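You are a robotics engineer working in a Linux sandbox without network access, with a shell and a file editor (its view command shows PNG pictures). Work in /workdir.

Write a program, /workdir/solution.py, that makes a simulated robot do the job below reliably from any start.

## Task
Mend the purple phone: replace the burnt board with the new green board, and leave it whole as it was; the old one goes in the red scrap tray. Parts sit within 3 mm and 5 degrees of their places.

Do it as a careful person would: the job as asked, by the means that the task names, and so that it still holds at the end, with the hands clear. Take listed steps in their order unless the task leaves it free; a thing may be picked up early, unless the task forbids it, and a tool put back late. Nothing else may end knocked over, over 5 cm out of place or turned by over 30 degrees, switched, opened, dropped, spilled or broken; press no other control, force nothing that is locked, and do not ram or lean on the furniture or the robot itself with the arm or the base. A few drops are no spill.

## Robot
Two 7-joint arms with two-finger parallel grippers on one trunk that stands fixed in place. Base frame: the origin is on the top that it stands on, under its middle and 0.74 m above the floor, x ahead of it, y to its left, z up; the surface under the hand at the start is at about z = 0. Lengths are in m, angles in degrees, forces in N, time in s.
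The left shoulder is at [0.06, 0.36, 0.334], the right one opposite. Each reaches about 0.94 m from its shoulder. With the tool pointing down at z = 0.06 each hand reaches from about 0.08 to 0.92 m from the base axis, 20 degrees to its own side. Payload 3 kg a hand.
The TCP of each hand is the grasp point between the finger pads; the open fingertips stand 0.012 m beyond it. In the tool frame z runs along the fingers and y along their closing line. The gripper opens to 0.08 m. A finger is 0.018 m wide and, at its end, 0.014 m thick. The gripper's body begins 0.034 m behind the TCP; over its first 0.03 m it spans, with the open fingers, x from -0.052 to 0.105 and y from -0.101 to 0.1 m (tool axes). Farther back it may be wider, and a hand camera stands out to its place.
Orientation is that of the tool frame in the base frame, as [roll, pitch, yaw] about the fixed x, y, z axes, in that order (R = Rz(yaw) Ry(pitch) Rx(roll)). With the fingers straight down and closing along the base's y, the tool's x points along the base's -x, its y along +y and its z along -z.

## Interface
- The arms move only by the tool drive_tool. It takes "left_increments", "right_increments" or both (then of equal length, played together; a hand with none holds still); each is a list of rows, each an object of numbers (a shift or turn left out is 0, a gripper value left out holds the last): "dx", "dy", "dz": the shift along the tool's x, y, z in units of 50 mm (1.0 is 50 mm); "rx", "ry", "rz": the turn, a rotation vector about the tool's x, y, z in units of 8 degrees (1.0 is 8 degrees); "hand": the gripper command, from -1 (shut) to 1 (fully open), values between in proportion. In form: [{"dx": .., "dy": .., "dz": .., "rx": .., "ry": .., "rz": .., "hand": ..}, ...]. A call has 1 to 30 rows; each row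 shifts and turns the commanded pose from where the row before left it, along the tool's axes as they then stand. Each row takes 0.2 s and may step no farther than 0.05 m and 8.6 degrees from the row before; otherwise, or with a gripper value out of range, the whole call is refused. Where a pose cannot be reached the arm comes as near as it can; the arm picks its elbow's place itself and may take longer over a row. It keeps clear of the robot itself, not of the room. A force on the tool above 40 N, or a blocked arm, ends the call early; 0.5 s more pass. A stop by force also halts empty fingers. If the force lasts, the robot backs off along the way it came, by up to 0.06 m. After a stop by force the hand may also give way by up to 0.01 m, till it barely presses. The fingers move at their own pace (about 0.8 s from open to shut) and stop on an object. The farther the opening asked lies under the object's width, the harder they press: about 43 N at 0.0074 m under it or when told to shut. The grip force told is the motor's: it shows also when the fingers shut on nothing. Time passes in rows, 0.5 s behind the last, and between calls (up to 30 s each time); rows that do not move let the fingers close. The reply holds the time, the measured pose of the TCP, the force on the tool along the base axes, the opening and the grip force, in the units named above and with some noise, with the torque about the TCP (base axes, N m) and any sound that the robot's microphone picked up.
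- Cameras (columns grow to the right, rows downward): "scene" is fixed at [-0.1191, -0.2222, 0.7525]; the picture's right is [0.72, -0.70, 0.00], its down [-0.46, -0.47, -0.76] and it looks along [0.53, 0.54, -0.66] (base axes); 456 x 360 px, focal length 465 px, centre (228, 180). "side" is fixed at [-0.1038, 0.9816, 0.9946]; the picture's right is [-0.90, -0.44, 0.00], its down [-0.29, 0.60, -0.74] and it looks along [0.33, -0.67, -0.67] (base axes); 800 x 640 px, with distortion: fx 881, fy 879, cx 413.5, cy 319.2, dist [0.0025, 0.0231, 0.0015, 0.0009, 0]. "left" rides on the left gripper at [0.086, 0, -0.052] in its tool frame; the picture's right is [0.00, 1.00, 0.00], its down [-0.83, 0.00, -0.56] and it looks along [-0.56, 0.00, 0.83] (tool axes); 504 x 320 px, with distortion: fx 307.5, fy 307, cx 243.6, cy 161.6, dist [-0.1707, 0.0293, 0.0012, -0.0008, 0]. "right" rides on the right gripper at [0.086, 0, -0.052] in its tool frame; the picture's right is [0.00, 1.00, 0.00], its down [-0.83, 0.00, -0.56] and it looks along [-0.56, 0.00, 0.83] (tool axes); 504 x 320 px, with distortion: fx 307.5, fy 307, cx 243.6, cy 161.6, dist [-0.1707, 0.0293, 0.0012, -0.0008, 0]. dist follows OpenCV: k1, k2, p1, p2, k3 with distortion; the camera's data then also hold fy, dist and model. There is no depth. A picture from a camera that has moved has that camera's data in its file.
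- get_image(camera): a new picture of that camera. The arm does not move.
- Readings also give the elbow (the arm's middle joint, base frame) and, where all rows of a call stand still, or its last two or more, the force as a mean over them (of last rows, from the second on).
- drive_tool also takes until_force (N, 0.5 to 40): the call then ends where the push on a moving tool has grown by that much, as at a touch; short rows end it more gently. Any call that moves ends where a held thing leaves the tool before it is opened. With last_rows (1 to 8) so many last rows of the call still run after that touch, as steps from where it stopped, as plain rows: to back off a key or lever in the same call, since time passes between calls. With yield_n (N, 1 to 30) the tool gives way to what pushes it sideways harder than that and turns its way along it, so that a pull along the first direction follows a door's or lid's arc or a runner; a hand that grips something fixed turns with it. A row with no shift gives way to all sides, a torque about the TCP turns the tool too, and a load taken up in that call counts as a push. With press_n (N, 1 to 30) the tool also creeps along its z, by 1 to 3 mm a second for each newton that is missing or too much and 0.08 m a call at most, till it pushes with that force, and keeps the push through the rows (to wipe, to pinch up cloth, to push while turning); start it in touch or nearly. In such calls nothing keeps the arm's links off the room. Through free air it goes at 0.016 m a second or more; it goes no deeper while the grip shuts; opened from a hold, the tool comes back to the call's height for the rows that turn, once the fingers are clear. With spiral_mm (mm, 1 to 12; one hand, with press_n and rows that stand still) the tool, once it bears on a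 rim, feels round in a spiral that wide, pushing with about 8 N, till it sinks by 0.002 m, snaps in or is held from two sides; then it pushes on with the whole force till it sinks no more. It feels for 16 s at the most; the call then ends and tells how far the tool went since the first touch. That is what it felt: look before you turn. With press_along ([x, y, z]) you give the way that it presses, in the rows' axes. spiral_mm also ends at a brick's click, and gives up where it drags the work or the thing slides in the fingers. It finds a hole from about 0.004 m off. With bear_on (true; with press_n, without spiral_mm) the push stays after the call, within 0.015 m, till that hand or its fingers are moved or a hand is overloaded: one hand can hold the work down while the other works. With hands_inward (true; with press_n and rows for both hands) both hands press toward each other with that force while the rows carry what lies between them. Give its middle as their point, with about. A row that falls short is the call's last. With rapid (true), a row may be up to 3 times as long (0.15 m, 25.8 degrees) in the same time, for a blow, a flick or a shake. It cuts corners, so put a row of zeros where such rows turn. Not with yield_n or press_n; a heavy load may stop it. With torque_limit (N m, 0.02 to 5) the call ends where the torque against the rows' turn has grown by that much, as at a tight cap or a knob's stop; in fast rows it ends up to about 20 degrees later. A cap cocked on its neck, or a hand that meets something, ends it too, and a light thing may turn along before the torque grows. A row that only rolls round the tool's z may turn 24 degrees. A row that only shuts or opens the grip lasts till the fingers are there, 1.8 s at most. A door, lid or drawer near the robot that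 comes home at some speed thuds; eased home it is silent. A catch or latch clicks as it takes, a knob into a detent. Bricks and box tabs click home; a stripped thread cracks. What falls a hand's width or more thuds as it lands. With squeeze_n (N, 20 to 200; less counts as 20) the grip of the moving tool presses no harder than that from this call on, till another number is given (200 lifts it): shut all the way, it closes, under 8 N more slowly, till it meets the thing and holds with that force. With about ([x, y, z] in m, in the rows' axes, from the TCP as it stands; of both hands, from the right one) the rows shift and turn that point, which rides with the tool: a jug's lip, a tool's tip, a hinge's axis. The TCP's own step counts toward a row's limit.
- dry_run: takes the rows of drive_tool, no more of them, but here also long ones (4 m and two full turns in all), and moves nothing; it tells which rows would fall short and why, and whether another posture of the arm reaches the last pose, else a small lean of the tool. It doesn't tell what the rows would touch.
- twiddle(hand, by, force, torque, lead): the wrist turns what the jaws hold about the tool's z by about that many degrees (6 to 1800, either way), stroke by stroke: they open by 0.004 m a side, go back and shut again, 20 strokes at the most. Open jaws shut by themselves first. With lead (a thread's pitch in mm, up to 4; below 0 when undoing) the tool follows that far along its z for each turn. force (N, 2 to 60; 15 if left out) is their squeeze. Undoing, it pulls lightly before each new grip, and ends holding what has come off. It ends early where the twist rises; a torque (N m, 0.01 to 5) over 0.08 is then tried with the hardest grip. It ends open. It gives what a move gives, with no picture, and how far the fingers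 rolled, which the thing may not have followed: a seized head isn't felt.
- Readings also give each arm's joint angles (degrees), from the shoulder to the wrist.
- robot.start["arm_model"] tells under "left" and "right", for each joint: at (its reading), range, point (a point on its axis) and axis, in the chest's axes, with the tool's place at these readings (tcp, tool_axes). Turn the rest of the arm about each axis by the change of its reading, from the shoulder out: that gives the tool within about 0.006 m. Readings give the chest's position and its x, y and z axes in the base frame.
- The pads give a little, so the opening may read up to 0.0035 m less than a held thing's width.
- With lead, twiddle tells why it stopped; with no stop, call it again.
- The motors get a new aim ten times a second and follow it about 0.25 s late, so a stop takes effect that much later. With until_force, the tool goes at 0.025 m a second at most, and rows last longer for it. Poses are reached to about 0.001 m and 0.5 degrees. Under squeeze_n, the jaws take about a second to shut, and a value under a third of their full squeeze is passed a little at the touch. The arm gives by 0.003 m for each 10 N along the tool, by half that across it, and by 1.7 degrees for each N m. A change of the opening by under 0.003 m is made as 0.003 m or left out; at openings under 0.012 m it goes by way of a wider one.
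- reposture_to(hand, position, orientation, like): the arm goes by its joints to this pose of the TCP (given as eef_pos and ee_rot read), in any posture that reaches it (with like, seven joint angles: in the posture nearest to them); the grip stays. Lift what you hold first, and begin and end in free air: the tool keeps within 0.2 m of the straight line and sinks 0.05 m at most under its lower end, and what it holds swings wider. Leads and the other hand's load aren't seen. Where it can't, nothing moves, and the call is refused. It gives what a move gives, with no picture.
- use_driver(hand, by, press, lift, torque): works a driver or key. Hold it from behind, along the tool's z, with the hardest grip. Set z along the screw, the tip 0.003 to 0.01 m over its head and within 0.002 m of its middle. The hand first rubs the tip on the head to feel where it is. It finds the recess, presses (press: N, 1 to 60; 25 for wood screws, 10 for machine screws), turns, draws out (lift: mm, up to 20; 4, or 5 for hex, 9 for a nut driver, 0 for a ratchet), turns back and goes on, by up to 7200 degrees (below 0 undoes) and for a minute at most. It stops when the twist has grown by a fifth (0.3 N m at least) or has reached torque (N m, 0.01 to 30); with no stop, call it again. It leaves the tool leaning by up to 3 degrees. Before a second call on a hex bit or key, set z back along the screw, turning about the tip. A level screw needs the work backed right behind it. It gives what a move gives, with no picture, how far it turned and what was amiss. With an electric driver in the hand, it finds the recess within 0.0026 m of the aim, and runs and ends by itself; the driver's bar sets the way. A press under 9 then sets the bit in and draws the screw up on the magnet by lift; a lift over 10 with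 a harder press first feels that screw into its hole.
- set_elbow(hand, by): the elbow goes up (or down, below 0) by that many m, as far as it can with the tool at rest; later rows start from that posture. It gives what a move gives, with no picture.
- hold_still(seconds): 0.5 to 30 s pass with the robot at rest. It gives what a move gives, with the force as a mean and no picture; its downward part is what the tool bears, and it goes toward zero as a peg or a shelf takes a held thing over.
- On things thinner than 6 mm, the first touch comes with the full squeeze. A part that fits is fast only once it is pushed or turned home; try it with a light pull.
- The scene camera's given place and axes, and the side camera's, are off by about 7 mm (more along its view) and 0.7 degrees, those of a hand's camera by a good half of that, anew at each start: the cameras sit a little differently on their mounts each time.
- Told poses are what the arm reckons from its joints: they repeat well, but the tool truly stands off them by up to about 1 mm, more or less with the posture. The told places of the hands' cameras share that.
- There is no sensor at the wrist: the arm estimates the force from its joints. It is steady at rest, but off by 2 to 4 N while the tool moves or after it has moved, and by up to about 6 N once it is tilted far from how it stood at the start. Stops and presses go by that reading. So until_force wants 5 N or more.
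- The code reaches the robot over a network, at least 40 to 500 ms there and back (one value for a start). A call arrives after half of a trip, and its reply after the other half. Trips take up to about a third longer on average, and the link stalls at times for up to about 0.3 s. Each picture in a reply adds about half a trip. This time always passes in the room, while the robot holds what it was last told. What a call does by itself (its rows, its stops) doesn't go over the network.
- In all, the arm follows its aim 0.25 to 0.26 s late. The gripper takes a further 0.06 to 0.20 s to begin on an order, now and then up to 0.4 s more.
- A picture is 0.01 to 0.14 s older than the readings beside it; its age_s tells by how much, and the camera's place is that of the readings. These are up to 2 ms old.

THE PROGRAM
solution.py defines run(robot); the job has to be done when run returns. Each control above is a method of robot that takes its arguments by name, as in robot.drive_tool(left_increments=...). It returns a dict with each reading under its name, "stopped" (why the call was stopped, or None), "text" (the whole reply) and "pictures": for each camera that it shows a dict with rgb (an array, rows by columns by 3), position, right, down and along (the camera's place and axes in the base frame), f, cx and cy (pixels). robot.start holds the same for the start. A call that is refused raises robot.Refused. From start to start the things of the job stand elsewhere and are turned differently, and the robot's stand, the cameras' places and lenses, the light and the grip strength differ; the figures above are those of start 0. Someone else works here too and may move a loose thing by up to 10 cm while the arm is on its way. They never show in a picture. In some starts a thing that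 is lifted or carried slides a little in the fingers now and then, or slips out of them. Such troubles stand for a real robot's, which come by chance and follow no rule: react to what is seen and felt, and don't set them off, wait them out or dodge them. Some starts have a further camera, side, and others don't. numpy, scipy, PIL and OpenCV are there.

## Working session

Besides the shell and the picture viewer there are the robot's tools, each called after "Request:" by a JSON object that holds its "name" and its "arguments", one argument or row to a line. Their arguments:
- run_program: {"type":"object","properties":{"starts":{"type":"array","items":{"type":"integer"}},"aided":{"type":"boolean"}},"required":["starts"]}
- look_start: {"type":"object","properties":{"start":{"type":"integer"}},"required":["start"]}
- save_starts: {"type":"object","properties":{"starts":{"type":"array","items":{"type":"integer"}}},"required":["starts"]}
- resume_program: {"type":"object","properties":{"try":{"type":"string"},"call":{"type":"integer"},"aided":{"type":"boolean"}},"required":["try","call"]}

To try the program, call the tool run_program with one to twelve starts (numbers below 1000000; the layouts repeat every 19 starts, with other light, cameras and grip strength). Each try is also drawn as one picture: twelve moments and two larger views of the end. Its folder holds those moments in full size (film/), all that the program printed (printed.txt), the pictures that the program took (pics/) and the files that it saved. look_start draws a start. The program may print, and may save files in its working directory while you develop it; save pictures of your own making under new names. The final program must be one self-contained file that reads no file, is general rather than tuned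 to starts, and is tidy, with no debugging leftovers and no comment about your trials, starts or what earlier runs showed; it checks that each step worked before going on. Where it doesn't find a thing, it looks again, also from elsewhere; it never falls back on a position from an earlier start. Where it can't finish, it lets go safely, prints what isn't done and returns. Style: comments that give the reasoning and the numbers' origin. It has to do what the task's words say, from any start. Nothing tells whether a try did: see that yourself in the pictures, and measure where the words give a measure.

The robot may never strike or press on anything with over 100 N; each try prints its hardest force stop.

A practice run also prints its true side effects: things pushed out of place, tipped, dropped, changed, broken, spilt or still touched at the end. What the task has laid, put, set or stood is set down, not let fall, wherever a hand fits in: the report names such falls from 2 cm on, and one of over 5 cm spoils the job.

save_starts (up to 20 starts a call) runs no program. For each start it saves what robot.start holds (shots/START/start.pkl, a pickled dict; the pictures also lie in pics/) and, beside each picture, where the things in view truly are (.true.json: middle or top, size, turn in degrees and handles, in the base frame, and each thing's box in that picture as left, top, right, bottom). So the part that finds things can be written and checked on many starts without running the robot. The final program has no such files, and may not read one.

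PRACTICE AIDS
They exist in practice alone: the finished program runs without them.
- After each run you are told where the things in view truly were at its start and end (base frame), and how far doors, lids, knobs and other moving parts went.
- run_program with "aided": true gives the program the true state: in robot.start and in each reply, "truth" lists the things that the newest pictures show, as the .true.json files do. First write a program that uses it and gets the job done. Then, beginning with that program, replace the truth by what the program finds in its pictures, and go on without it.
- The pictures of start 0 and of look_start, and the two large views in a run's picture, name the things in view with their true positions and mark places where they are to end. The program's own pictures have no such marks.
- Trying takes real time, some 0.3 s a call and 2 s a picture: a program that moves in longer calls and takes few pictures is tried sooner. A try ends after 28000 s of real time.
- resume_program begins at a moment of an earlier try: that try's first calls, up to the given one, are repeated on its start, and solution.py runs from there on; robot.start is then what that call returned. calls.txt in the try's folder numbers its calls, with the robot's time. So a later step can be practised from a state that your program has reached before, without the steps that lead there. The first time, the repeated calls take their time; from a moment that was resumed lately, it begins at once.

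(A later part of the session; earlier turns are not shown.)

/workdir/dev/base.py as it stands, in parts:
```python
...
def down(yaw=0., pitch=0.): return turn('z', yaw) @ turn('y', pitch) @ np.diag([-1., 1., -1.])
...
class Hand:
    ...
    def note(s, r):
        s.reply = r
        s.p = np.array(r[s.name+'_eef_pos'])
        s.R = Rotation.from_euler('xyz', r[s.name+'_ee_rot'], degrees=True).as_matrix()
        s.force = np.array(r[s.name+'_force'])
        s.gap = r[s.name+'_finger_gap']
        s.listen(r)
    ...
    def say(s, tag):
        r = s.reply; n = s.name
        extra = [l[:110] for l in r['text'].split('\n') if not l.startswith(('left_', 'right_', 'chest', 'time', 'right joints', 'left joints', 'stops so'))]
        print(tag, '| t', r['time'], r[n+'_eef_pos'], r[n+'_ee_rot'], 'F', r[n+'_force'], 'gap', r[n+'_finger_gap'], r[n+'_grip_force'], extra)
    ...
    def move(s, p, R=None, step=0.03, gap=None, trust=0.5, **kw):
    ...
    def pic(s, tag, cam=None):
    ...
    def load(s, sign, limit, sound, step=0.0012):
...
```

```bash
cd /workdir; grep -v "sink h" runs/012_start1/printed.txt | cut -c1-260
```

```text
left away | t 3.6 [0.3301, 0.6608, 0.3596] [-179.9, 0.0, -179.9] F [0.4, 0.3, -0.5] gap 0.08 0.0 []
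survey | t 7.1 [0.3597, 0.0999, 0.3398] [179.8, -19.8, 179.9] F [1.7, -0.3, 0.0] gap 0.08 0.1 []
[36.3, 7.1, 16.0, 107.5, 14.1, 78.1, 48.2]
survey | t 9.3 [0.2994, 0.2191, 0.2199] [-179.8, -20.2, 179.8] F [0.9, -0.2, 0.6] gap 0.08 0.0 []
survey | t 12.0 [0.3305, -0.0203, 0.2201] [179.9, -20.2, -179.7] F [2.1, 0.1, -0.5] gap 0.08 0.1 []
    T clamped ([0.329, 0.05, 0.019], -90.0, 0, [0.0, 0.038])
    T purple ([0.325, 0.05, 0.035], -90.0, 0, [0.03, 0.04])
grip cover | t 37.5 [0.3254, 0.0498, 0.044] [-179.9, 0.0, -179.8] F [0.2, 0.0, 0.1] gap 0.0571 39.9 []
   LOAD 1 ['pop'] 0.0:[0, 1, -3] 0.0:[1, 1, -6] 0.0:[1, 1, -9] 4.9:[2, 0, -2]
    T clamped ([0.329, 0.05, 0.019], -90.0, 0, [0.0, 0.038])
    T purple ([0.325, 0.051, 0.048], -90.0, 0, [0.043, 0.052])
up | t 42.0 [0.3246, 0.0504, 0.057] [-179.9, 0.0, -179.8] F [-0.1, -0.1, -1.7] gap 0.0571 39.4 []
    T purple ([0.385, -0.065, 0.046], -90.0, 0, [0.041, 0.051])
carry | t 43.9 [0.3845, -0.0651, 0.0554] [179.8, -0.1, 179.9] F [1.5, -0.8, -1.4] gap 0.0571 39.6 []
SHORT [ 0.385 -0.065  0.008] | t 48.4 [0.3845, -0.0651, 0.0141] [179.8, -0.1, 179.9] F [0.4, 0.8, 0.1] gap 0.0571 39.6 ['stopped in row 9 (right hand): the force on the tool changed by as much as was asked; the commanded pose now l']
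    T purple ([0.384, -0.065, 0.005], -90.0, 0, [0.0, 0.01])
    T clamped ([0.329, 0.05, 0.019], -90.0, 0, [0.0, 0.038])
    T aerial ([0.276, 0.05, 0.035], -90.0, 0, [0.031, 0.038])
grip aerial | t 58.1 [0.2764, 0.0497, 0.0441] [179.9, -0.1, 179.9] F [1.6, -1.5, 0.0] gap 0.0523 39.8 []
   LOAD 1 ['pop'] 0.0:[2, -1, -2] 2.0:[0, 2, -1]
    T clamped ([0.329, 0.05, 0.019], -90.0, 0, [0.0, 0.038])
    T aerial ([0.275, 0.051, 0.048], -90.0, 0, [0.044, 0.051])
up | t 61.0 [0.2756, 0.0503, 0.057] [-179.8, 0.2, 179.9] F [1.5, 0.3, -0.9] gap 0.0523 39.9 []
    T aerial ([0.285, -0.065, 0.048], -90.0, 0, [0.044, 0.052])
carry | t 62.8 [0.2846, -0.0654, 0.0567] [-179.8, -0.1, 180.0] F [2.0, 0.7, -1.1] gap 0.0523 40.1 []
SHORT [ 0.285 -0.065  0.008] | t 67.6 [0.286, -0.0645, 0.0126] [179.9, 0.2, 180.0] F [1.7, 0.5, -0.4] gap 0.0523 39.7 ['stopped in row 11 (right hand): the force on the tool changed by as much as was asked; the commanded pose now ']
    T aerial ([0.285, -0.065, 0.004], -90.0, 0, [0.0, 0.007])
    T clamped ([0.329, 0.05, 0.019], -90.0, 0, [0.0, 0.038])
    T silver battery ([0.319, 0.05, 0.035], -90.0, 0, [0.032, 0.038])
grip battery | t 76.8 [0.3192, 0.0497, 0.0447] [-179.8, 0.0, -180.0] F [0.7, -1.5, 0.1] gap 0.0426 40.3 []
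   LOAD 1 ['pop'] 0.0:[0, 3, -3] 0.0:[1, 4, -6] 0.0:[1, 0, -11] 5.4:[0, 1, -1]
    T clamped ([0.329, 0.05, 0.019], -90.0, 0, [0.0, 0.038])
    T silver battery ([0.319, 0.05, 0.048], -90.0, 0, [0.045, 0.051])
up | t 81.6 [0.3192, 0.0492, 0.0575] [-179.9, 0.0, -180.0] F [1.3, 0.8, -1.2] gap 0.0426 39.3 []
    T silver battery ([0.41, -0.146, 0.047], -90.0, 0, [0.044, 0.05])
carry | t 84.1 [0.4097, -0.1458, 0.0568] [-180.0, 0.0, -180.0] F [0.1, 0.4, -0.1] gap 0.0426 39.7 []
SHORT [ 0.41  -0.145  0.008] | t 88.8 [0.4096, -0.1444, 0.0126] [-179.9, 0.1, -180.0] F [1.3, -0.3, 0.0] gap 0.0426 39.7 ['stopped in row 10 (right hand): the force on the tool changed by as much as was asked; the commanded pose now ']
    T silver battery ([0.41, -0.144, 0.003], -90.0, 0, [0.0, 0.006])
    T clamped ([0.329, 0.05, 0.019], -90.0, 0, [0.0, 0.038])
    T speaker ([0.282, 0.05, 0.035], -90.0, 0, [0.032, 0.037])
grip speaker | t 99.0 [0.2817, 0.0492, 0.0451] [179.9, -0.1, -179.9] F [-1.0, -1.8, 0.1] gap 0.0473 40.4 ['heard: pop']
   LOAD 1 ['pop'] 0.1:[1, -1, -3] 2.8:[2, 2, 0]
    T clamped ([0.329, 0.05, 0.019], -90.0, 0, [0.0, 0.038])
    T speaker ([0.282, 0.05, 0.049], -89.0, 0, [0.046, 0.051])
up | t 102.1 [0.2815, 0.0498, 0.0591] [179.9, 0.0, -179.8] F [0.8, 0.2, -0.6] gap 0.047 39.9 ['heard: snap']
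    T speaker ([0.346, -0.144, 0.048], -89.0, 0, [0.045, 0.05])
carry | t 104.4 [0.345, -0.1447, 0.0579] [179.9, 0.0, -179.7] F [1.3, 0.4, -0.8] gap 0.047 39.6 []
SHORT [ 0.345 -0.145  0.028] | t 106.5 [0.3452, -0.1449, 0.0272] [179.9, 0.0, -179.7] F [1.1, -0.8, -0.8] gap 0.0202 0.1 ['stopped in row 2 (right hand): the held thing left the tool; the commanded pose is now the measured one']
SHORT [ 0.345 -0.145  0.008] | t 108.8 [0.3453, -0.1444, 0.017] [179.9, 0.0, -179.7] F [0.1, 0.2, -0.5] gap 0.0202 0.0 ['stopped in row 8 (right hand): the force on the tool changed by as much as was asked; the commanded pose now l']
    T speaker ([0.348, -0.148, 0.002], -97.0, 0, [0.0, 0.005])
    T clamped ([0.329, 0.05, 0.019], -90.0, 0, [0.0, 0.038])
    T burnt ([0.281, 0.05, 0.034], -90.0, 0, [0.031, 0.037])
grip old | t 118.6 [0.2745, 0.0498, 0.0445] [179.8, 0.3, -179.9] F [1.1, -0.4, -0.7] gap 0.0447 40.3 []
   LOAD 1 ['pop'] 0.0:[1, 1, -3] 0.0:[1, 1, -6] 3.9:[-1, 1, -1]
    T clamped ([0.329, 0.05, 0.019], -90.0, 0, [0.0, 0.038])
    T burnt ([0.28, 0.051, 0.046], -91.0, 0, [0.043, 0.049])
up | t 122.4 [0.2737, 0.0506, 0.057] [-179.9, 0.0, 179.7] F [0.4, 0.3, -0.8] gap 0.0447 40.0 []
    T burnt ([0.387, 0.205, 0.046], -90.0, 0, [0.043, 0.049])
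carry | t 125.5 [0.3798, 0.2047, 0.0568] [179.8, -0.2, -179.9] F [0.7, -1.0, -1.0] gap 0.0447 40.2 []
SHORT [0.38  0.205 0.008] | t 130.1 [0.3806, 0.2062, 0.0175] [-179.9, 0.2, 179.6] F [1.2, 0.1, 0.7] gap 0.0447 39.7 ['stopped in row 9 (right hand): the force on the tool changed by as much as was asked; the commanded pose now l']
    T burnt ([0.387, 0.206, 0.007], -91.0, 0, [0.004, 0.01])
grip new | t 141.4 [0.2486, 0.2113, 0.0261] [-179.6, 0.0, -166.8] F [1.7, 1.2, -0.4] gap 0.0451 27.2 []
    T new green ([0.255, 0.213, 0.047], -77.0, 0, [0.044, 0.05])
    T clamped ([0.329, 0.05, 0.019], -90.0, 0, [0.0, 0.038])
    T new green ([0.28, 0.05, 0.047], -90.0, 1, [0.044, 0.05])
over | t 145.0 [0.2738, 0.0496, 0.0575] [179.6, -0.1, -180.0] F [1.1, 0.7, -1.2] gap 0.0451 27.4 []
SHORT [0.274 0.05  0.042] | t 150.8 [0.2741, 0.0501, 0.0456] [-179.9, 0.3, -179.9] F [-0.4, 0.6, 0.5] gap 0.0451 26.7 ['stopped in row 10 (right hand): the force on the tool changed by as much as was asked; the commanded pose now ']
   REST above home 1.6
    T new green ([0.281, 0.05, 0.035], -90.0, 0, [0.032, 0.038])
    T new green ([0.281, 0.05, 0.035], -93.0, 0, [0.033, 0.038])
SHORT [0.274  0.05   0.0464] | t 158.1 [0.2749, 0.0499, 0.0504] [-179.9, -0.4, -180.0] F [1.5, -0.4, 0.8] gap 0.0 0.4 ['stopped in row 5 (right hand): the force on the tool changed by as much as was asked; the commanded pose now l']
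   TOUCH above home 1.0
   LOAD -1 ['snap'] -0.2:[0, 0, 1] -0.3:[-1, -1, 4] -0.3:[0, 0, 6] -0.5:[-1, -2, 10] -1.0:[0, -2, 11] -1.3:[0, -2, 14] -1.4:[0, -3, 17] -1.4:[-2, -2, 20] -1.5:[-1, -2, 24] -1.8:[-1, -2, 25]
   sounds ['snap']
    T clamped ([0.329, 0.05, 0.019], -90.0, 0, [0.0, 0.038])
    T new green ([0.281, 0.05, 0.034], -93.0, 0, [0.031, 0.037])
MOVED speaker [0.348, -0.148, 0.002]
    T speaker ([0.278, -0.174, 0.002], -97.0, 0, [0.0, 0.005])
MOVED speaker [0.278, -0.174, 0.002]
    T speaker ([0.271, -0.177, 0.002], -98.0, 0, [0.0, 0.005])
SHORT [ 0.271 -0.177  0.06 ] | t 176.4 [0.2759, -0.1752, 0.0602] [180.0, 0.0, 172.7] F [1.4, -0.8, -0.7] gap 0.064 0.1 ["right hand out of reach, approached as far as the arm can: row 1 (row 1: the arm would meet the robot's body; "]
grip speaker | t 183.1 [0.271, -0.1782, 0.0136] [-179.7, -0.2, 172.1] F [1.0, 0.9, -0.7] gap 0.0473 28.1 []
    T speaker ([0.271, -0.176, 0.045], -98.0, 0, [0.043, 0.048])
    T clamped ([0.329, 0.05, 0.019], -90.0, 0, [0.0, 0.038])
    T speaker ([0.282, 0.051, 0.046], -90.0, 0, [0.043, 0.048])
over | t 187.3 [0.2812, 0.0513, 0.0582] [179.8, -0.2, 179.8] F [0.1, 0.2, 0.1] gap 0.0473 27.8 []
SHORT [0.2815 0.05   0.0435] | t 192.2 [0.282, 0.0507, 0.0516] [-179.9, 0.0, -179.9] F [1.3, -0.3, 0.3] gap 0.0473 27.6 ['stopped in row 7 (right hand): the force on the tool changed by as much as was asked; the commanded pose now l']
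   REST above home 6.1
    T speaker ([0.282, 0.051, 0.039], -90.0, 0, [0.037, 0.041])
    T speaker ([0.281, 0.05, 0.036], -94.0, 0, [0.034, 0.038])
SHORT [0.2815 0.05   0.0464] | t 199.9 [0.2816, 0.0502, 0.0505] [-179.9, 0.0, 179.6] F [0.6, 0.7, -1.1] gap 0.0 18.7 ['stopped in row 5 (right hand): the force on the tool changed by as much as was asked; the commanded pose now l']
   TOUCH above home 1.1
   LOAD -1 ['snap'] -0.1:[0, -1, 4] -0.2:[0, 0, 5] -0.3:[-1, -2, 9] -1.2:[1, -3, 13]
   sounds ['snap']
    T clamped ([0.329, 0.05, 0.019], -90.0, 0, [0.0, 0.038])
    T speaker ([0.282, 0.05, 0.035], -93.0, 0, [0.032, 0.037])
grip battery | t 216.9 [0.4105, -0.1437, 0.0129] [-180.0, -0.1, -179.8] F [0.5, 0.8, -0.2] gap 0.0428 26.7 []
    T silver battery ([0.409, -0.144, 0.047], -90.0, 0, [0.044, 0.05])
    T clamped ([0.329, 0.05, 0.019], -90.0, 0, [0.0, 0.038])
    T silver battery ([0.318, 0.051, 0.047], -90.0, 0, [0.044, 0.05])
over | t 221.1 [0.3182, 0.0504, 0.057] [-180.0, 0.2, -179.9] F [1.4, 0.8, -0.6] gap 0.0428 27.3 []
SHORT [0.319 0.05  0.043] | t 226.3 [0.3196, 0.0501, 0.0477] [-180.0, 0.2, -179.9] F [1.8, -1.9, -1.5] gap 0.0428 27.2 ['stopped in row 9 (right hand): the force on the tool changed by as much as was asked; the commanded pose now l']
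   REST above home 2.7
    T silver battery ([0.319, 0.051, 0.038], -90.0, 0, [0.035, 0.041])
    T silver battery ([0.32, 0.05, 0.037], -90.0, 0, [0.034, 0.04])
SHORT [0.319  0.05   0.0474] | t 233.7 [0.3187, 0.0507, 0.0519] [-179.8, -0.1, 179.6] F [0.8, 0.2, -1.2] gap 0.0 0.0 ['stopped in row 5 (right hand): the force on the tool changed by as much as was asked; the commanded pose now l']
   TOUCH above home 1.5
   LOAD -1 ['snap'] -0.1:[0, -1, 3] -0.1:[0, -1, 7] -0.2:[-1, -2, 10] -0.2:[-1, 0, 14] -0.3:[-1, -2, 17] -0.4:[-2, -1, 20] -1.4:[-1, -3, 20]
   sounds ['snap']
    T clamped ([0.329, 0.05, 0.019], -90.0, 0, [0.0, 0.038])
    T silver battery ([0.319, 0.05, 0.035], -90.0, 0, [0.032, 0.038])
grip aerial | t 252.2 [0.2853, -0.0649, 0.0123] [-179.9, 0.3, 180.0] F [1.0, -0.3, 0.0] gap 0.0523 27.3 []
    T aerial ([0.285, -0.065, 0.048], -90.0, 0, [0.044, 0.051])
    T clamped ([0.329, 0.05, 0.019], -90.0, 0, [0.0, 0.038])
    T aerial ([0.275, 0.051, 0.048], -90.0, 0, [0.044, 0.052])
over | t 255.6 [0.2755, 0.0506, 0.0566] [-179.9, -0.1, 180.0] F [0.6, 0.8, -1.0] gap 0.0523 26.5 []
SHORT [0.276 0.05  0.042] | t 261.5 [0.2761, 0.0501, 0.0447] [-180.0, 0.0, 180.0] F [0.6, -0.4, -0.9] gap 0.0523 26.8 ['stopped in row 12 (right hand): the force on the tool changed by as much as was asked; the commanded pose now ']
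   REST above home 0.7
    T aerial ([0.276, 0.05, 0.036], -90.0, 0, [0.032, 0.04])
    T aerial ([0.276, 0.05, 0.036], -90.0, 0, [0.033, 0.04])
SHORT [0.276  0.05   0.0474] | t 269.3 [0.2762, 0.05, 0.052] [-180.0, 0.0, 179.9] F [0.2, -0.2, 0.4] gap 0.0008 0.1 ['stopped in row 5 (right hand): the force on the tool changed by as much as was asked; the commanded pose now l']
   TOUCH above home 1.6
   LOAD -1 ['snap'] -0.2:[0, -1, 3] -0.3:[-1, -2, 6] -0.4:[1, -1, 8] -1.6:[0, -3, 10]
   sounds ['snap']
    T clamped ([0.329, 0.05, 0.019], -90.0, 0, [0.0, 0.038])
    T aerial ([0.276, 0.05, 0.035], -90.0, 0, [0.031, 0.038])
grip cover | t 286.1 [0.3835, -0.0653, 0.0136] [179.9, -0.1, 180.0] F [0.7, 0.2, -0.4] gap 0.0573 27.2 []
    T purple ([0.385, -0.065, 0.048], -90.0, 0, [0.043, 0.053])
    T clamped ([0.329, 0.05, 0.019], -90.0, 0, [0.0, 0.038])
    T purple ([0.326, 0.05, 0.047], -90.0, 0, [0.043, 0.052])
over | t 289.7 [0.3255, 0.0498, 0.0559] [179.9, -0.1, 180.0] F [2.0, -0.3, -1.0] gap 0.0573 26.9 []
SHORT [0.325  0.05   0.0415] | t 295.6 [0.3245, 0.05, 0.045] [-179.8, 0.2, -179.9] F [1.1, 0.7, 1.1] gap 0.0573 27.3 ['stopped in row 12 (right hand): the force on the tool changed by as much as was asked; the commanded pose now ']
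   REST above home 1.5
    T purple ([0.325, 0.05, 0.036], -90.0, 0, [0.031, 0.042])
    T purple ([0.325, 0.05, 0.036], -90.0, 0, [0.031, 0.041])
SHORT [0.325  0.05   0.0494] | t 303.6 [0.325, 0.0501, 0.0534] [179.9, -0.1, -180.0] F [0.6, 1.1, 1.2] gap 0.0 0.9 ['stopped in row 5 (right hand): the force on the tool changed by as much as was asked; the commanded pose now l']
   TOUCH above home 1.0
   LOAD -1 ['snap'] 0.0:[0, 0, 2] -0.1:[-1, -1, 4] -0.2:[-1, -2, 7] -1.4:[-2, -3, 10]
   sounds ['snap']
    T clamped ([0.329, 0.05, 0.019], -90.0, 0, [0.0, 0.038])
    T purple ([0.325, 0.05, 0.035], -90.0, 0, [0.03, 0.04])
```

```bash
cd /workdir; grep -v "sink h" runs/012_start16/printed.txt | grep -E "LOAD|SHORT|MOVED|REST|TOUCH|sounds|grip|survey|\[-?[0-9.]+, -?[0-9.]+, -?[0-9.]+, -?[0-9.]+," | cut -c1-260
```

```text
survey | t 5.9 [0.3587, 0.0997, 0.3403] [179.9, -19.8, -179.7] F [-0.4, -1.1, -1.6] gap 0.08 0.1 []
[-10.3, 15.9, 67.6, 107.8, 2.0, 76.8, 57.0]
survey | t 8.1 [0.301, 0.2196, 0.2194] [-179.9, -19.9, -179.9] F [-2.7, 0.6, -2.0] gap 0.08 0.0 []
survey | t 10.8 [0.3297, -0.0201, 0.2198] [179.7, -20.4, 179.8] F [-1.2, 0.2, -0.1] gap 0.08 0.0 []
grip cover | t 37.0 [0.2751, 0.0997, 0.0439] [-180.0, 0.5, -179.9] F [2.1, 0.8, 0.6] gap 0.0574 34.9 []
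   LOAD 1 ['pop'] 0.0:[0, 1, -3] 0.0:[0, 1, -6] 0.0:[0, 2, -10] 0.0:[-1, -1, -16] 5.0:[-1, 0, 0]
SHORT [ 0.335 -0.015  0.008] | t 50.8 [0.335, -0.0142, 0.0137] [-180.0, 0.5, -179.9] F [-0.3, -1.8, -0.9] gap 0.0574 34.7 ['stopped in row 10 (right hand): the force on the tool changed by as much as was asked; the commanded pose now ']
grip aerial | t 61.0 [0.2259, 0.1005, 0.044] [-179.8, 0.2, 180.0] F [-1.7, -1.4, 0.7] gap 0.0522 35.2 []
   LOAD 1 ['pop'] 0.0:[0, 2, -3] 0.1:[0, 2, -6] 3.6:[0, 1, 0]
SHORT [ 0.235 -0.015  0.008] | t 71.6 [0.235, -0.015, 0.0128] [-179.9, 0.2, 179.9] F [-1.2, -0.2, 1.0] gap 0.0522 35.0 ['stopped in row 10 (right hand): the force on the tool changed by as much as was asked; the commanded pose now ']
grip battery | t 81.1 [0.2688, 0.1, 0.0455] [180.0, 0.2, -179.8] F [-0.5, -1.1, 0.0] gap 0.0428 35.0 []
   LOAD 1 ['pop'] 0.0:[0, 1, -3] 0.0:[0, 1, -6] 0.0:[1, 1, -10] 5.2:[0, 1, 0]
SHORT [ 0.36  -0.095  0.008] | t 93.4 [0.3597, -0.094, 0.0134] [179.9, 0.0, 179.9] F [-0.6, -0.6, 0.4] gap 0.0428 34.9 ['stopped in row 9 (right hand): the force on the tool changed by as much as was asked; the commanded pose now l']
grip speaker | t 103.7 [0.2315, 0.0992, 0.0449] [-179.8, 0.2, -179.9] F [-1.8, -4.1, -0.1] gap 0.0473 35.1 ['heard: pop']
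   LOAD 1 [] 0.0:[-1, 0, -3] 3.0:[0, 2, -2] 4.0:[1, 3, -2] 5.0:[1, 3, -2] 5.7:[1, 3, -1] 7.4:[1, 3, -1]
SHORT [ 0.295 -0.095  0.008] | t 117.3 [0.2947, -0.095, 0.0125] [179.9, 0.2, 179.9] F [0.1, 1.0, 2.3] gap 0.0471 34.7 ['stopped in row 10 (right hand): the force on the tool changed by as much as was asked; the commanded pose now ']
grip old | t 127.3 [0.2241, 0.1002, 0.0445] [179.9, 0.3, -179.7] F [-1.1, -0.3, 1.8] gap 0.0448 35.3 []
   LOAD 1 ['pop'] 0.0:[1, 0, -3] 0.0:[1, 1, -6] 0.0:[1, 1, -10] 0.2:[1, 1, -13] 6.1:[1, 1, -2]
SHORT [0.33  0.255 0.008] | t 141.1 [0.3304, 0.2549, 0.0173] [180.0, 0.0, -179.7] F [-1.1, -1.0, 1.2] gap 0.0448 35.0 ['stopped in row 9 (right hand): the force on the tool changed by as much as was asked; the commanded pose now l']
SHORT [0.166 0.218 0.09 ] | t 145.2 [0.283, 0.2443, 0.0719] [-179.9, -0.1, 179.8] F [1.5, -1.9, -0.4] gap 0.0578 0.0 ['right hand out of reach, approached as far as the arm can: row 2 (row 2: the arm would meet the other arm; sho']
SHORT [0.159  0.2179 0.06  ] | t 146.9 [0.2735, 0.2419, 0.0713] [-179.8, -0.2, 179.8] F [0.3, -2.2, -0.4] gap 0.0617 0.0 ['right hand out of reach, approached as far as the arm can: row 1 (row 1: the arm would meet the other arm; sho']
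SHORT [0.159  0.2179 0.038 ] | t 153.3 [0.175, 0.2207, 0.0431] [179.7, 0.1, -179.1] F [1.2, 1.5, 1.4] gap 0.0617 0.0 ['right hand out of reach, approached as far as the arm can: row 27 (row 27: the arm would meet the other arm; s']
grip new | t 156.1 [0.1751, 0.2208, 0.043] [179.7, 0.1, -179.1] F [1.1, 1.6, 1.4] gap 0.0188 0.0 []
SHORT [0.159  0.2179 0.057 ] | t 157.0 [0.1751, 0.2208, 0.043] [179.6, 0.1, -179.1] F [1.2, 1.4, 1.5] gap 0.0188 0.1 ['right hand out of reach, approached as far as the arm can: row 1 (row 1: the arm would meet the other arm; sho']
SHORT [0.224 0.1   0.042] | t 165.3 [0.2237, 0.1005, 0.0437] [180.0, -0.2, 179.9] F [-2.1, 0.7, 0.3] gap 0.0188 0.0 ['stopped in row 12 (right hand): the force on the tool changed by as much as was asked; the commanded pose now ']
   REST above home -0.3
   TOUCH above home -2.5
   LOAD -1 [] -1.1:[0, 0, 0] -2.0:[0, 0, 0] -3.0:[1, 0, 0] -3.3:[-2, 0, 4] -3.3:[0, -2, 7] -3.3:[0, -1, 12] -3.3:[0, -1, 14] -3.3:[-2, -1, 17] -3.3:[0, -2, 19] -3.3:[-2, -1, 23] -3.4:[-1, -4, 28] -3.4:[-2, 0, 31] -3.4:[-1, 0, 31] -3.4:[1, -2, 33]
   sounds []
   TOUCH above home -3.0
   LOAD -1 [] -0.9:[0, 0, 0] -2.1:[1, 1, 0] -2.7:[1, 0, 2] -2.7:[0, -2, 6] -2.7:[-2, 0, 9] -2.7:[0, 0, 11] -2.7:[0, -3, 18] -2.7:[0, -1, 18] -2.8:[-2, -2, 22] -2.8:[0, 0, 23] -2.8:[-2, -3, 26] -2.8:[-1, 0, 31] -2.8:[0, 0, 34]
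   sounds []
   TOUCH above home -2.9
   LOAD -1 [] -1.0:[0, 0, 0] -2.0:[1, 0, 0] -2.8:[0, 0, 1] -2.8:[-1, -1, 6] -2.8:[0, -2, 9] -2.8:[1, -1, 11] -2.8:[0, -1, 13] -2.8:[-2, -1, 16] -2.9:[-4, -3, 20] -2.9:[-3, -2, 24] -2.9:[0, -3, 28] -2.9:[-1, 0, 30] -2.9:[-4, -2, 34]
   sounds []
grip speaker | t 230.3 [0.2946, -0.0942, 0.0136] [180.0, 0.0, 179.9] F [-0.1, -0.6, 0.6] gap 0.0473 27.0 []
SHORT [0.2315 0.1    0.0435] | t 240.2 [0.2316, 0.1008, 0.0471] [180.0, 0.0, 179.9] F [0.4, -1.1, 1.0] gap 0.0473 27.3 ['stopped in row 10 (right hand): the force on the tool changed by as much as was asked; the commanded pose now ']
   REST above home 1.6
SHORT [0.2315 0.1    0.0464] | t 247.9 [0.2313, 0.1002, 0.0508] [180.0, 0.0, 179.9] F [0.1, 0.5, 1.1] gap 0.0 11.7 ['stopped in row 5 (right hand): the force on the tool changed by as much as was asked; the commanded pose now l']
   TOUCH above home 1.4
   LOAD -1 ['snap'] -0.1:[0, 0, 2] -0.2:[-1, -1, 6] -0.2:[-1, -2, 8] -1.4:[-2, -2, 11]
   sounds ['snap']
grip battery | t 265.2 [0.3388, -0.1471, 0.013] [179.6, 0.0, -176.9] F [-0.6, -0.8, 0.6] gap 0.0429 27.1 []
SHORT [0.269 0.1   0.043] | t 275.8 [0.2692, 0.1002, 0.0467] [179.9, 0.1, -179.9] F [0.6, -0.5, 1.4] gap 0.0429 26.8 ['stopped in row 11 (right hand): the force on the tool changed by as much as was asked; the commanded pose now ']
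   REST above home 1.7
SHORT [0.269  0.1    0.0474] | t 283.1 [0.2687, 0.0998, 0.0519] [179.9, 0.1, -179.9] F [-1.3, -0.9, 0.1] gap 0.0 25.3 ['stopped in row 4 (right hand): the force on the tool changed by as much as was asked; the commanded pose now l']
   TOUCH above home 1.5
   LOAD -1 ['snap'] -0.1:[0, 0, 3] -0.2:[-1, -1, 6] -0.2:[-1, -2, 9] -0.3:[-1, -1, 13] -0.3:[0, -3, 16] -0.4:[0, -1, 18] -1.3:[-1, -2, 19]
   sounds ['snap']
grip aerial | t 302.4 [0.2355, -0.0147, 0.013] [-179.9, 0.0, -179.9] F [-2.0, -0.8, -0.7] gap 0.0524 27.9 []
SHORT [0.226 0.1   0.042] | t 311.6 [0.2263, 0.1005, 0.0456] [-179.9, 0.0, -179.9] F [-0.7, -0.2, 0.1] gap 0.0524 27.3 ['stopped in row 11 (right hand): the force on the tool changed by as much as was asked; the commanded pose now ']
   REST above home 1.6
SHORT [0.226  0.1    0.0474] | t 319.4 [0.2264, 0.1001, 0.0521] [179.9, 0.0, -179.9] F [-0.3, -0.5, 0.9] gap 0.0 19.7 ['stopped in row 4 (right hand): the force on the tool changed by as much as was asked; the commanded pose now l']
   TOUCH above home 1.7
   LOAD -1 ['snap'] -0.1:[0, 0, 3] -0.1:[0, -1, 5] -0.2:[0, 0, 8] -0.4:[-1, -2, 14] -0.4:[-1, -2, 16] -1.7:[-2, -2, 17]
   sounds ['snap']
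grip cover | t 338.3 [0.3349, -0.0146, 0.0142] [179.7, -0.1, -179.9] F [-1.5, -0.2, 1.1] gap 0.0574 27.0 []
SHORT [0.275  0.1    0.0415] | t 347.9 [0.275, 0.1005, 0.0455] [179.8, 0.0, 180.0] F [-1.4, 1.0, 2.1] gap 0.0574 26.7 ['stopped in row 11 (right hand): the force on the tool changed by as much as was asked; the commanded pose now ']
   REST above home 2.0
SHORT [0.275  0.1    0.0494] | t 355.8 [0.2753, 0.1001, 0.0534] [-179.8, -0.3, -180.0] F [-0.7, 1.0, 0.8] gap 0.0 1.8 ['stopped in row 5 (right hand): the force on the tool changed by as much as was asked; the commanded pose now l']
   TOUCH above home 1.0
   LOAD -1 ['snap'] -0.1:[0, 0, 2] -0.2:[-1, -1, 5] -0.3:[-2, -2, 8] -0.4:[-1, -1, 13] -0.5:[-1, -2, 16] -0.5:[-1, -2, 18] -0.6:[0, -1, 20] -1.5:[-1, -2, 21]
   sounds ['snap']
```

View /workdir/runs/012_start16/film.png

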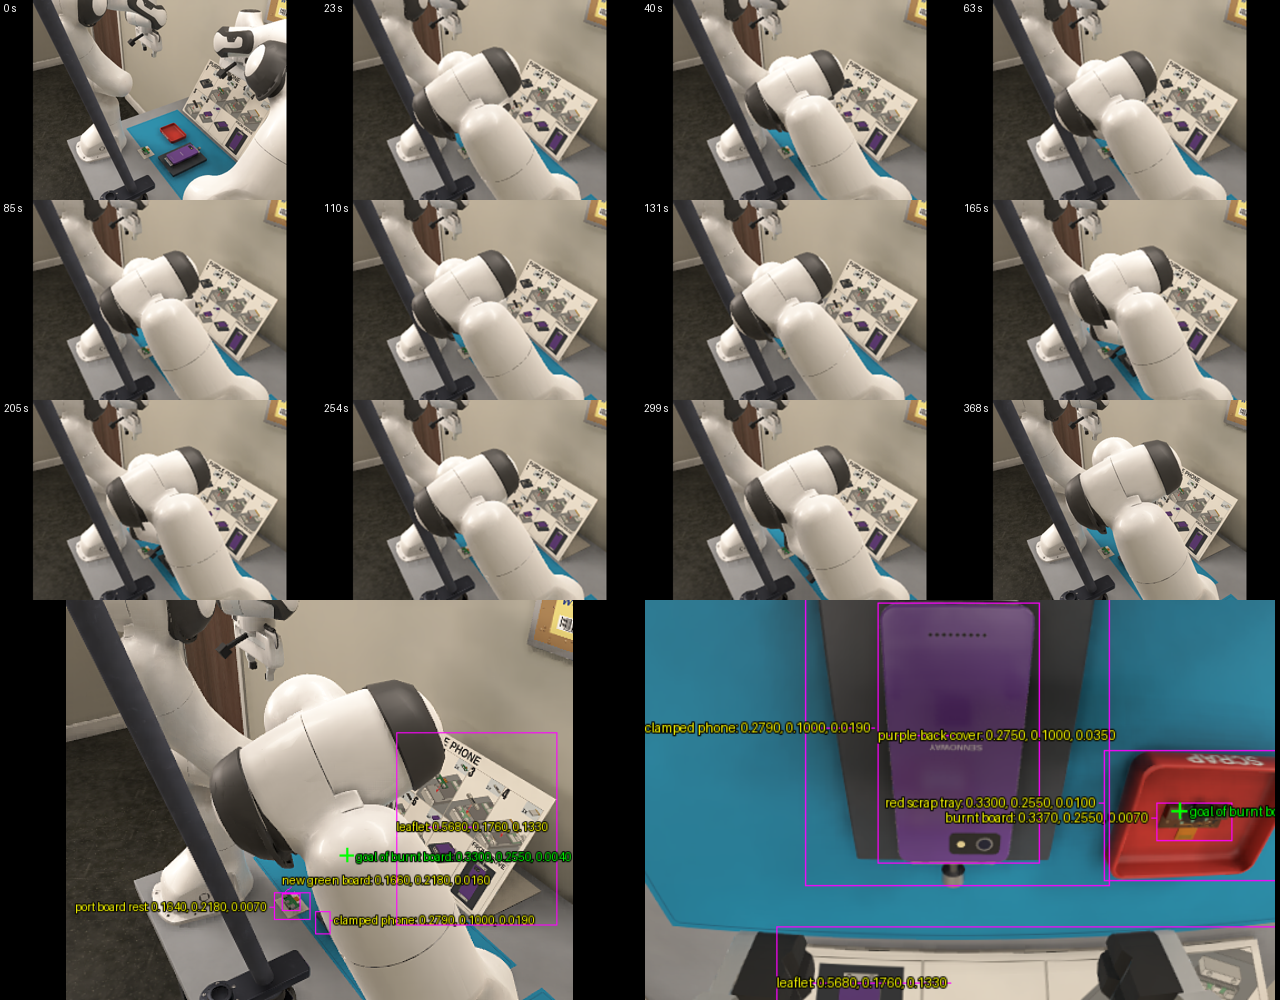

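```bash
cd /workdir; python3 - <<'E'
import pickle,glob
for f in sorted(glob.glob('runs/012_start16/0*.pkl'))[:50]:
    r=pickle.load(open(f,'rb'))['reading']
    if 'new' in f or 'old' in f or 'survey' in f: print(f[-18:], r['right_eef_pos'], r['right_joint angles'], r['right_elbow'], r['left_joint angles'], r['left_elbow'])
r=pickle.load(open(glob.glob('runs/012_start16/*new_find.pkl')[0],'rb'))['reading'];print(r['text'])
d=pickle.load(open('shots/16/start.pkl','rb')); print(d['arm_model'])
E
grep -n "drive_tool" runs/012_start16/calls.txt | awk '$2>138 && $2<150'
```

```text
t16/001_survey.pkl [0.3587, 0.0997, 0.3403] [-10.3, 15.9, 67.6, 107.8, 2.0, 76.8, 57.0] [0.189, -0.3062, 0.6289] [-37.0, -27.0, -9.9, 141.5, -4.9, 65.3, -43.7] [-0.0049, 0.3288, 0.6521]
t16/002_survey.pkl [0.301, 0.2196, 0.2194] [17.4, 38.6, 54.5, 99.5, -13.6, 64.8, 73.9] [0.2638, -0.226, 0.5509] [-37.0, -26.8, -9.9, 141.3, -4.9, 65.2, -43.7] [-0.005, 0.3291, 0.653]
t16/003_survey.pkl [0.3297, -0.0201, 0.2198] [-30.8, -10.1, 76.3, 137.1, 27.1, 63.4, 28.2] [0.0702, -0.2728, 0.6492] [-37.0, -26.8, -9.9, 141.3, -4.9, 65.3, -43.7] [-0.005, 0.3291, 0.653]
16/032_old_pre.pkl [0.2236, 0.1, 0.0704] [-54.6, -32.0, 130.5, 135.5, 49.1, 32.3, 36.0] [-0.0121, -0.1502, 0.5741] [-36.9, -26.9, -10.0, 141.3, -4.9, 65.3, -43.7] [-0.0051, 0.3289, 0.6528]
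6/033_old_open.pkl [0.224, 0.1, 0.0446] [-57.8, -35.6, 134.9, 134.2, 54.0, 30.1, 32.7] [-0.014, -0.1331, 0.5569] [-36.9, -26.8, -10.0, 141.3, -4.9, 65.3, -43.7] [-0.0051, 0.3289, 0.6528]
t16/034_old_up.pkl [0.2238, 0.1007, 0.0563] [-56.1, -34.2, 132.7, 134.7, 52.1, 31.1, 34.1] [-0.0149, -0.1399, 0.564] [-36.9, -26.8, -10.0, 141.3, -4.9, 65.3, -43.7] [-0.0051, 0.3289, 0.6528]
/035_old_carry.pkl [0.3302, 0.255, 0.0563] [-81.6, -51.8, 142.8, 95.2, 40.4, 47.3, 43.5] [0.0671, -0.0669, 0.4779] [-36.9, -26.9, -10.0, 141.3, -5.0, 65.2, -43.7] [-0.0051, 0.3289, 0.6528]
16/036_old_put.pkl [0.3298, 0.2544, 0.0655] [-80.1, -51.3, 141.1, 95.7, 41.1, 48.3, 42.6] [0.062, -0.0691, 0.482] [-36.9, -26.8, -10.0, 141.3, -4.9, 65.3, -43.7] [-0.0051, 0.3289, 0.6528]
6/037_new_find.pkl [0.283, 0.2443, 0.0719] [-92.9, -39.4, 161.6, 104.5, 18.6, 39.2, 58.2] [0.0989, -0.101, 0.5281] [-36.9, -26.9, -10.0, 141.3, -4.9, 65.3, -43.7] [-0.0051, 0.3289, 0.6528]
/038_new_hover.pkl [0.2735, 0.2419, 0.0713] [-93.7, -38.5, 163.4, 105.8, 16.8, 38.4, 59.9] [0.1, -0.104, 0.5322] [-36.9, -26.8, -10.0, 141.3, -4.9, 65.3, -43.7] [-0.0051, 0.3289, 0.6528]
t16/039_new_at.pkl [0.175, 0.2207, 0.0431] [-83.5, -36.2, 163.2, 116.3, 20.0, 29.8, 64.5] [0.0551, -0.1089, 0.542] [-36.9, -26.8, -10.0, 141.3, -4.9, 65.3, -43.7] [-0.0051, 0.3289, 0.6528]
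040_new_lifted.pkl [0.1751, 0.2208, 0.043] [-83.5, -36.2, 163.2, 116.3, 20.0, 29.8, 64.5] [0.0551, -0.1089, 0.542] [-36.9, -26.8, -10.0, 141.3, -4.9, 65.3, -43.7] [-0.0051, 0.3289, 0.6528]
6/041_new_over.pkl [0.2236, 0.1001, 0.0573] [-68.2, -27.9, 143.9, 136.3, 39.0, 25.8, 42.3] [0.0281, -0.1499, 0.582] [-36.9, -26.8, -10.0, 141.3, -4.9, 65.3, -43.7] [-0.0051, 0.3289, 0.6528]
t16/042_new_in.pkl [0.2237, 0.1005, 0.0437] [-70.1, -30.0, 146.1, 135.3, 42.0, 25.0, 40.6] [0.029, -0.1401, 0.574] [-36.9, -26.8, -10.0, 141.3, -4.9, 65.3, -43.7] [-0.0051, 0.3289, 0.6528]
/043_new_loose.pkl [0.2239, 0.0993, 0.0647] [-66.6, -27.0, 142.0, 136.8, 38.3, 26.5, 42.9] [0.027, -0.155, 0.5858] [-36.9, -26.8, -10.0, 141.3, -4.9, 65.3, -43.7] [-0.0051, 0.3289, 0.6528]
6/044_new_done.pkl [0.2248, 0.1007, 0.065] [-64.3, -28.1, 139.7, 136.2, 41.0, 27.7, 41.6] [0.019, -0.153, 0.5831] [-36.9, -26.8, -10.0, 141.3, -4.9, 65.3, -43.7] [-0.0051, 0.3289, 0.6528]
time: 145.2
left_eef_pos: [0.3307, 0.6601, 0.3594]
left_ee_rot: [180.0, 0.0, -179.9]
left_force: [-0.9, 1.1, -1.5]
left_torque: [0.11, -0.13, 0.09]
left_finger_gap: 0.08
left_grip_force: 0.0
left_joint angles: [-36.9, -26.9, -10.0, 141.3, -4.9, 65.3, -43.7]
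left_elbow: [-0.0051, 0.3289, 0.6528]
right_eef_pos: [0.283, 0.2443, 0.0719]
right_ee_rot: [-179.9, -0.1, 179.8]
right_force: [1.5, -1.9, -0.4]
right_torque: [0.22, 0.23, -0.03]
right_finger_gap: 0.0578
right_grip_force: 0.0
right_joint angles: [-92.9, -39.4, 161.6, 104.5, 18.6, 39.2, 58.2]
right_elbow: [0.0989, -0.101, 0.5281]
right hand out of reach, approached as far as the arm can: row 2 (row 2: the arm would meet the other arm; short by 0.008 m and 0.0 degrees)
right joints allow a turn about the tool's z of: [0.0, -260.0]
chest position: [0.0002, 0.0001, 0.334]
chest axes: [[1.0, 0.0, 0.0], [0.0, 1.0, 0.0], [0.0, 0.0, 1.0]]
{'left': {'at': [-32.34, -28.8, 0.81, 152.51, 0.47, 56.31, -31.85], 'range': [[-164.0, 164.0], [-99.0, 99.0], [-164.0, 164.0], [6.0, 174.0], [-164.0, 164.0], [-33.0, 179.0], [-209.0, 119.0]], 'point': [[0.06, 0.36, 0.0], [0.06, 0.36, 0.0], [-0.0686, 0.2786, 0.2769], [-0.0069, 0.3162, 0.3167], [0.3035, 0.5086, 0.1722], [0.3035, 0.5086, 0.1722], [0.3782, 0.5551, 0.0652]], 'axis': [[0.0, 0.0, -1.0], [-0.535, 0.8449, 0.0], [0.4071, 0.2577, -0.8763], [-0.5245, 0.8514, 0.0068], [-0.7063, -0.4395, 0.555], [-0.5284, 0.849, -0.0001], [0.0002, 0.0002, 1.0]], 'slides': [False, False, False, False, False, False, False], 'tcp': [0.3782, 0.5551, -0.0348], 'tool_axes': [[-1.0, -0.0008, 0.0002], [-0.0008, 1.0, -0.0002], [-0.0002, -0.0002, -1.0]]}, 'right': {'at': [-1.22, 27.97, 54.25, 96.94, -24.24, 67.75, 59.36], 'range': [[-164.0, 164.0], [-99.0, 99.0], [-164.0, 164.0], [6.0, 174.0], [-164.0, 164.0], [-33.0, 179.0], [-209.0, 119.0]], 'point': [[0.06, -0.36, 0.0], [0.06, -0.36, 0.0], [0.2082, -0.3632, 0.2791], [0.2522, -0.2971, 0.2565], [0.4774, 0.0156, 0.1807], [0.4774, 0.0156, 0.1807], [0.5223, 0.0913, 0.0737]], 'axis': [[0.0, 0.0, 1.0], [0.0213, 0.9998, 0.0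], [0.4689, -0.01, 0.8832], [-0.7042, 0.5994, 0.3807], [0.4726, 0.7958, -0.3787], [-0.8596, 0.5109, 0.0008], [-0.0007, 0.0004, -1.0]], 'slides': [False, False, False, False, False, False, False], 'tcp': [0.5222, 0.0913, -0.0263], 'tool_axes': [[-1.0, 0.0015, 0.0007], [0.0015, 1.0, 0.0004], [-0.0007, 0.0004, -1.0]]}}
127:127 138.5 s drive_tool
128:128 141.1 s drive_tool
129:129 142.1 s drive_tool
130:130 143.2 s drive_tool
132:132 145.2 s drive_tool
134:134 146.9 s drive_tool
```

```bash
cd /workdir; cat > dev/e12.py <<'E'
def rowto(A, p, R):
    spin = Rotation.from_matrix(A.aim_R.T @ R).as_rotvec(degrees=True)
    return dict(zip(('dx','dy','dz','rx','ry','rz'), map(float, np.r_[A.aim_R.T @ (np.array(p)-A.aim)/0.05, spin/8])))
def run(robot):
    L = Hand(robot, 'left'); A = Hand(robot, 'right')
    L.move([L.p[0], L.p[1], 0.36]); L.move([0.33, 0.66, 0.36]); L.say('left away')
    A.move([A.p[0], A.p[1], 0.34])
    r = robot.reposture_to(hand='right', position=[0.33, 0.10, 0.30], orientation=[180, 0, 180], like=[50, 0, 10, 120, 0, 55, 65])
    A.note(r); A.aim, A.aim_R = A.p, A.R; print(r['text'])
    A.move([0.30, 0.10, 0.07]); print(A.reply['right_joint angles'])
    r = robot.dry_run(right_increments=[rowto(A, [0.159, 0.218, 0.026], down())]); print(r)
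    for ang in (48, 0, 70, 90, 110):
        for a in np.linspace(np.degrees(np.arctan2(L.p[1]-0.36, L.p[0]-0.06)), ang, 4)[1:]:
            L.move([0.06+0.45*np.cos(np.radians(a)), 0.36+0.45*np.sin(np.radians(a)), 0.40], down(a))
        print('LEFT', ang, L.p, L.reply['left_joint angles'])
        for x, y in [(0.159, 0.218), (0.14, 0.23), (0.17, 0.26), (0.20, 0.28), (0.22, 0.32), (0.25, 0.35), (0.12, 0.2)]:
            out = []
            for yaw in (-60, -30, 0, 30, 60):
                t = robot.dry_run(right_increments=[rowto(A, [x, y, 0.03], down(yaw))])['text']
                out.append('X' if 'short' in t else 'ok')
            print('  ', x, y, out)
    print(t)
    A.pic('end', 'scene')
E
cat dev/base.py dev/e12.py > solution.py
```

```text
(no output)
```

Request:
{"name": "run_program", "arguments": {
  "starts": [16],
  "aided": true
}}

```text
start 16: the program ran to its end; ended at 64 s after 197 calls; force stops 0; side effects: none; picture: runs/013_start16/film.png
truly, at the start (base frame, m): new green board middle [0.166, 0.218, 0.016], turned -89.0 degrees; purple back cover middle [0.275, 0.1, 0.035], turned -90.0 degrees; scrap top [0.33, 0.255, 0.004], turned -90.0 degrees; leaflet middle [0.568, 0.176, 0.133], turned -91.0 degrees; clamped phone middle [0.279, 0.1, 0.019], turned -90.0 degrees; red scrap tray middle [0.33, 0.255, 0.01], turned -90.0 degrees
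truly, at the end (base frame, m): new green board middle [0.166, 0.218, 0.016], turned -89.0 degrees; purple back cover middle [0.275, 0.1, 0.035], turned -90.0 degrees; scrap top [0.33, 0.255, 0.004], turned -90.0 degrees; clamped phone middle [0.279, 0.1, 0.019], turned -90.0 degrees; red scrap tray middle [0.33, 0.255, 0.01], turned -90.0 degrees; port board rest middle [0.164, 0.218, 0.007], turned -89.0 degrees; leaflet middle [0.568, 0.176, 0.133], turned -91.0 degrees; green battery cell middle [0.312, -0.305, 0.013], turned -90.0 degrees; green battery cell middle [0.274, -0.305, 0.013], turned -90.0 degrees; white cell rest middle [0.255, -0.305, 0.003], turned -90.0 degrees; green battery cell middle [0.236, -0.305, 0.013], turned -90.0 degrees; green battery cell middle [0.198, -0.305, 0.013], turned -90.0 degrees
, 'foot_top_z': [0.004, 0.022]}, {'name': 'white cell rest', 'centre': [0.255, -0.305, 0.003], 'size': [0.06, 0.15, 0.006], 'yaw': -90.0, 'tilt': 0, 'foot_top_z': [0.0, 0.006]}, {'name': 'green battery cell', 'centre': [0.236, -0.305, 0.013], 'size': [0.064, 0.018, 0.018], 'yaw': -90.0, 'tilt': 0, 'foot_top_z': [0.004, 0.022]}, {'name': 'green battery cell', 'centre': [0.198, -0.305, 0.013], 'size': [0.064, 0.018, 0.018], 'yaw': -90.0, 'tilt': 0, 'foot_top_z': [0.004, 0.022]}], 'pictures': {}}
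LEFT 48 [0.3609 0.6943 0.4005] [-43.5, -19.5, -4.0, 129.2, -1.4, 70.3, 1.1]
   0.159 0.218 ['X', 'X', 'X', 'X', 'X']
   0.14 0.23 ['X', 'X', 'X', 'X', 'X']
   0.17 0.26 ['X', 'X', 'X', 'X', 'X']
   0.2 0.28 ['X', 'X', 'X', 'X', 'X']
   0.22 0.32 ['X', 'X', 'X', 'X', 'X']
   0.25 0.35 ['X', 'X', 'X', 'ok', 'X']
   0.12 0.2 ['X', 'X', 'X', 'X', 'X']
LEFT 0 [0.5097 0.3601 0.4005] [-20.0, -20.6, 17.8, 129.2, 6.4, 70.5, -5.5]
   0.159 0.218 ['X', 'X', 'X', 'X', 'X']
   0.14 0.23 ['X', 'X', 'X', 'X', 'X']
   0.17 0.26 ['X', 'X', 'X', 'X', 'X']
   0.2 0.28 ['X', 'X', 'X', 'X', 'X']
   0.22 0.32 ['X', 'X', 'X', 'X', 'X']
   0.25 0.35 ['X', 'X', 'X', 'ok', 'X']
   0.12 0.2 ['X', 'X', 'X', 'X', 'X']
LEFT 70 [0.2139 0.7828 0.4007] [-53.6, -20.1, -14.6, 129.0, -5.0, 70.6, 4.4]
   0.159 0.218 ['X', 'X', 'X', 'X', 'X']
   0.14 0.23 ['X', 'X', 'X', 'X', 'X']
   0.17 0.26 ['X', 'X', 'X', 'X', 'X']
   0.2 0.28 ['X', 'X', 'X', 'X', 'X']
   0.22 0.32 ['X', 'X', 'X', 'X', 'X']
   0.25 0.35 ['X', 'X', 'X', 'ok', 'X']
   0.12 0.2 ['X', 'X', 'X', 'X', 'X']
LEFT 90 [0.0601 0.8097 0.4003] [-64.7, -21.2, -22.3, 129.1, -8.5, 70.8, 7.3]
   0.159 0.218 ['X', 'X', 'X', 'X', 'X']
   0.14 0.23 ['X', 'X', 'X', 'X', 'X']
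   0.17 0.26 ['X', 'X', 'X', 'X', 'X']
   0.2 0.28 ['X', 'X', 'X', 'X', 'X']
   0.22 0.32 ['X', 'X', 'X', 'X', 'X']
   0.25 0.35 ['X', 'X', 'X', 'ok', 'X']
   0.12 0.2 ['X', 'X', 'X', 'X', 'X']
LEFT 110 [-0.094   0.7831  0.4001] [-74.1, -23.1, -31.5, 128.9, -12.4, 71.6, 10.4]
   0.159 0.218 ['X', 'X', 'X', 'X', 'X']
   0.14 0.23 ['X', 'X', 'X', 'X', 'X']
   0.17 0.26 ['X', 'X', 'X', 'X', 'X']
   0.2 0.28 ['X', 'X', 'X', 'X', 'X']
   0.22 0.32 ['X', 'X', 'X', 'X', 'X']
   0.25 0.35 ['X', 'X', 'X', 'ok', 'X']
   0.12 0.2 ['X', 'X', 'X', 'X', 'X']
right hand would fall short: row 1 (row 1: the arm would meet the robot's body; short by 0.037 m and 11.0 degrees; no clear posture reaches the last pose from here; it does with the tool turned by [7.0, 13.0, 0.0] degrees about the base axes)
```

```bash
cd /workdir; head -22 runs/013_start16/printed.txt | cut -c1-500
```

```text
left away | t 2.9 [0.3299, 0.6601, 0.3597] [-179.9, 0.0, -180.0] F [-0.7, 1.5, -1.7] gap 0.08 0.1 []
time: 6.3
left_eef_pos: [0.33, 0.6599, 0.3597]
left_ee_rot: [180.0, 0.0, -179.9]
left_force: [-0.6, 1.7, -1.5]
left_torque: [-0.19, -0.15, 0.15]
left_finger_gap: 0.08
left_grip_force: 0.1
left_joint angles: [-37.0, -27.0, -9.9, 141.4, -4.9, 65.3, -43.7]
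left_elbow: [-0.0049, 0.329, 0.6531]
right_eef_pos: [0.3294, 0.0999, 0.3006]
right_ee_rot: [-179.9, 0.2, 180.0]
right_force: [-0.6, -0.4, -1.1]
right_torque: [0.03, -0.01, -0.05]
right_finger_gap: 0.08
right_grip_force: 0.2
right_joint angles: [41.8, -0.6, 17.9, 124.1, -0.1, 56.5, 59.7]
right_elbow: [0.0989, -0.291, 0.6511]
chest position: [0.0002, 0.0001, 0.334]
chest axes: [[1.0, 0.0, 0.0], [0.0, 1.0, 0.0], [0.0, 0.0, 1.0]]
[46.9, 23.7, 14.2, 132.6, -14.1, 25.1, 72.7]
{'stopped': None, 'text': "right hand would fall short: row 1 (row 1: the arm would meet the robot's body; short by 0.013 m and 0.0 degrees; no clear posture reaches the last pose from here; it does with the tool turned by [0.0, 15.0, 0.0] degrees about the base axes)", 'right hand would fall short': "row 1 (row 1: the arm would meet the robot's body; short by 0.013 m and 0.0 degrees; no clear posture reaches the last pose from here; it does with the tool turned by [0.0, 15.0, 0.0] degrees about
```

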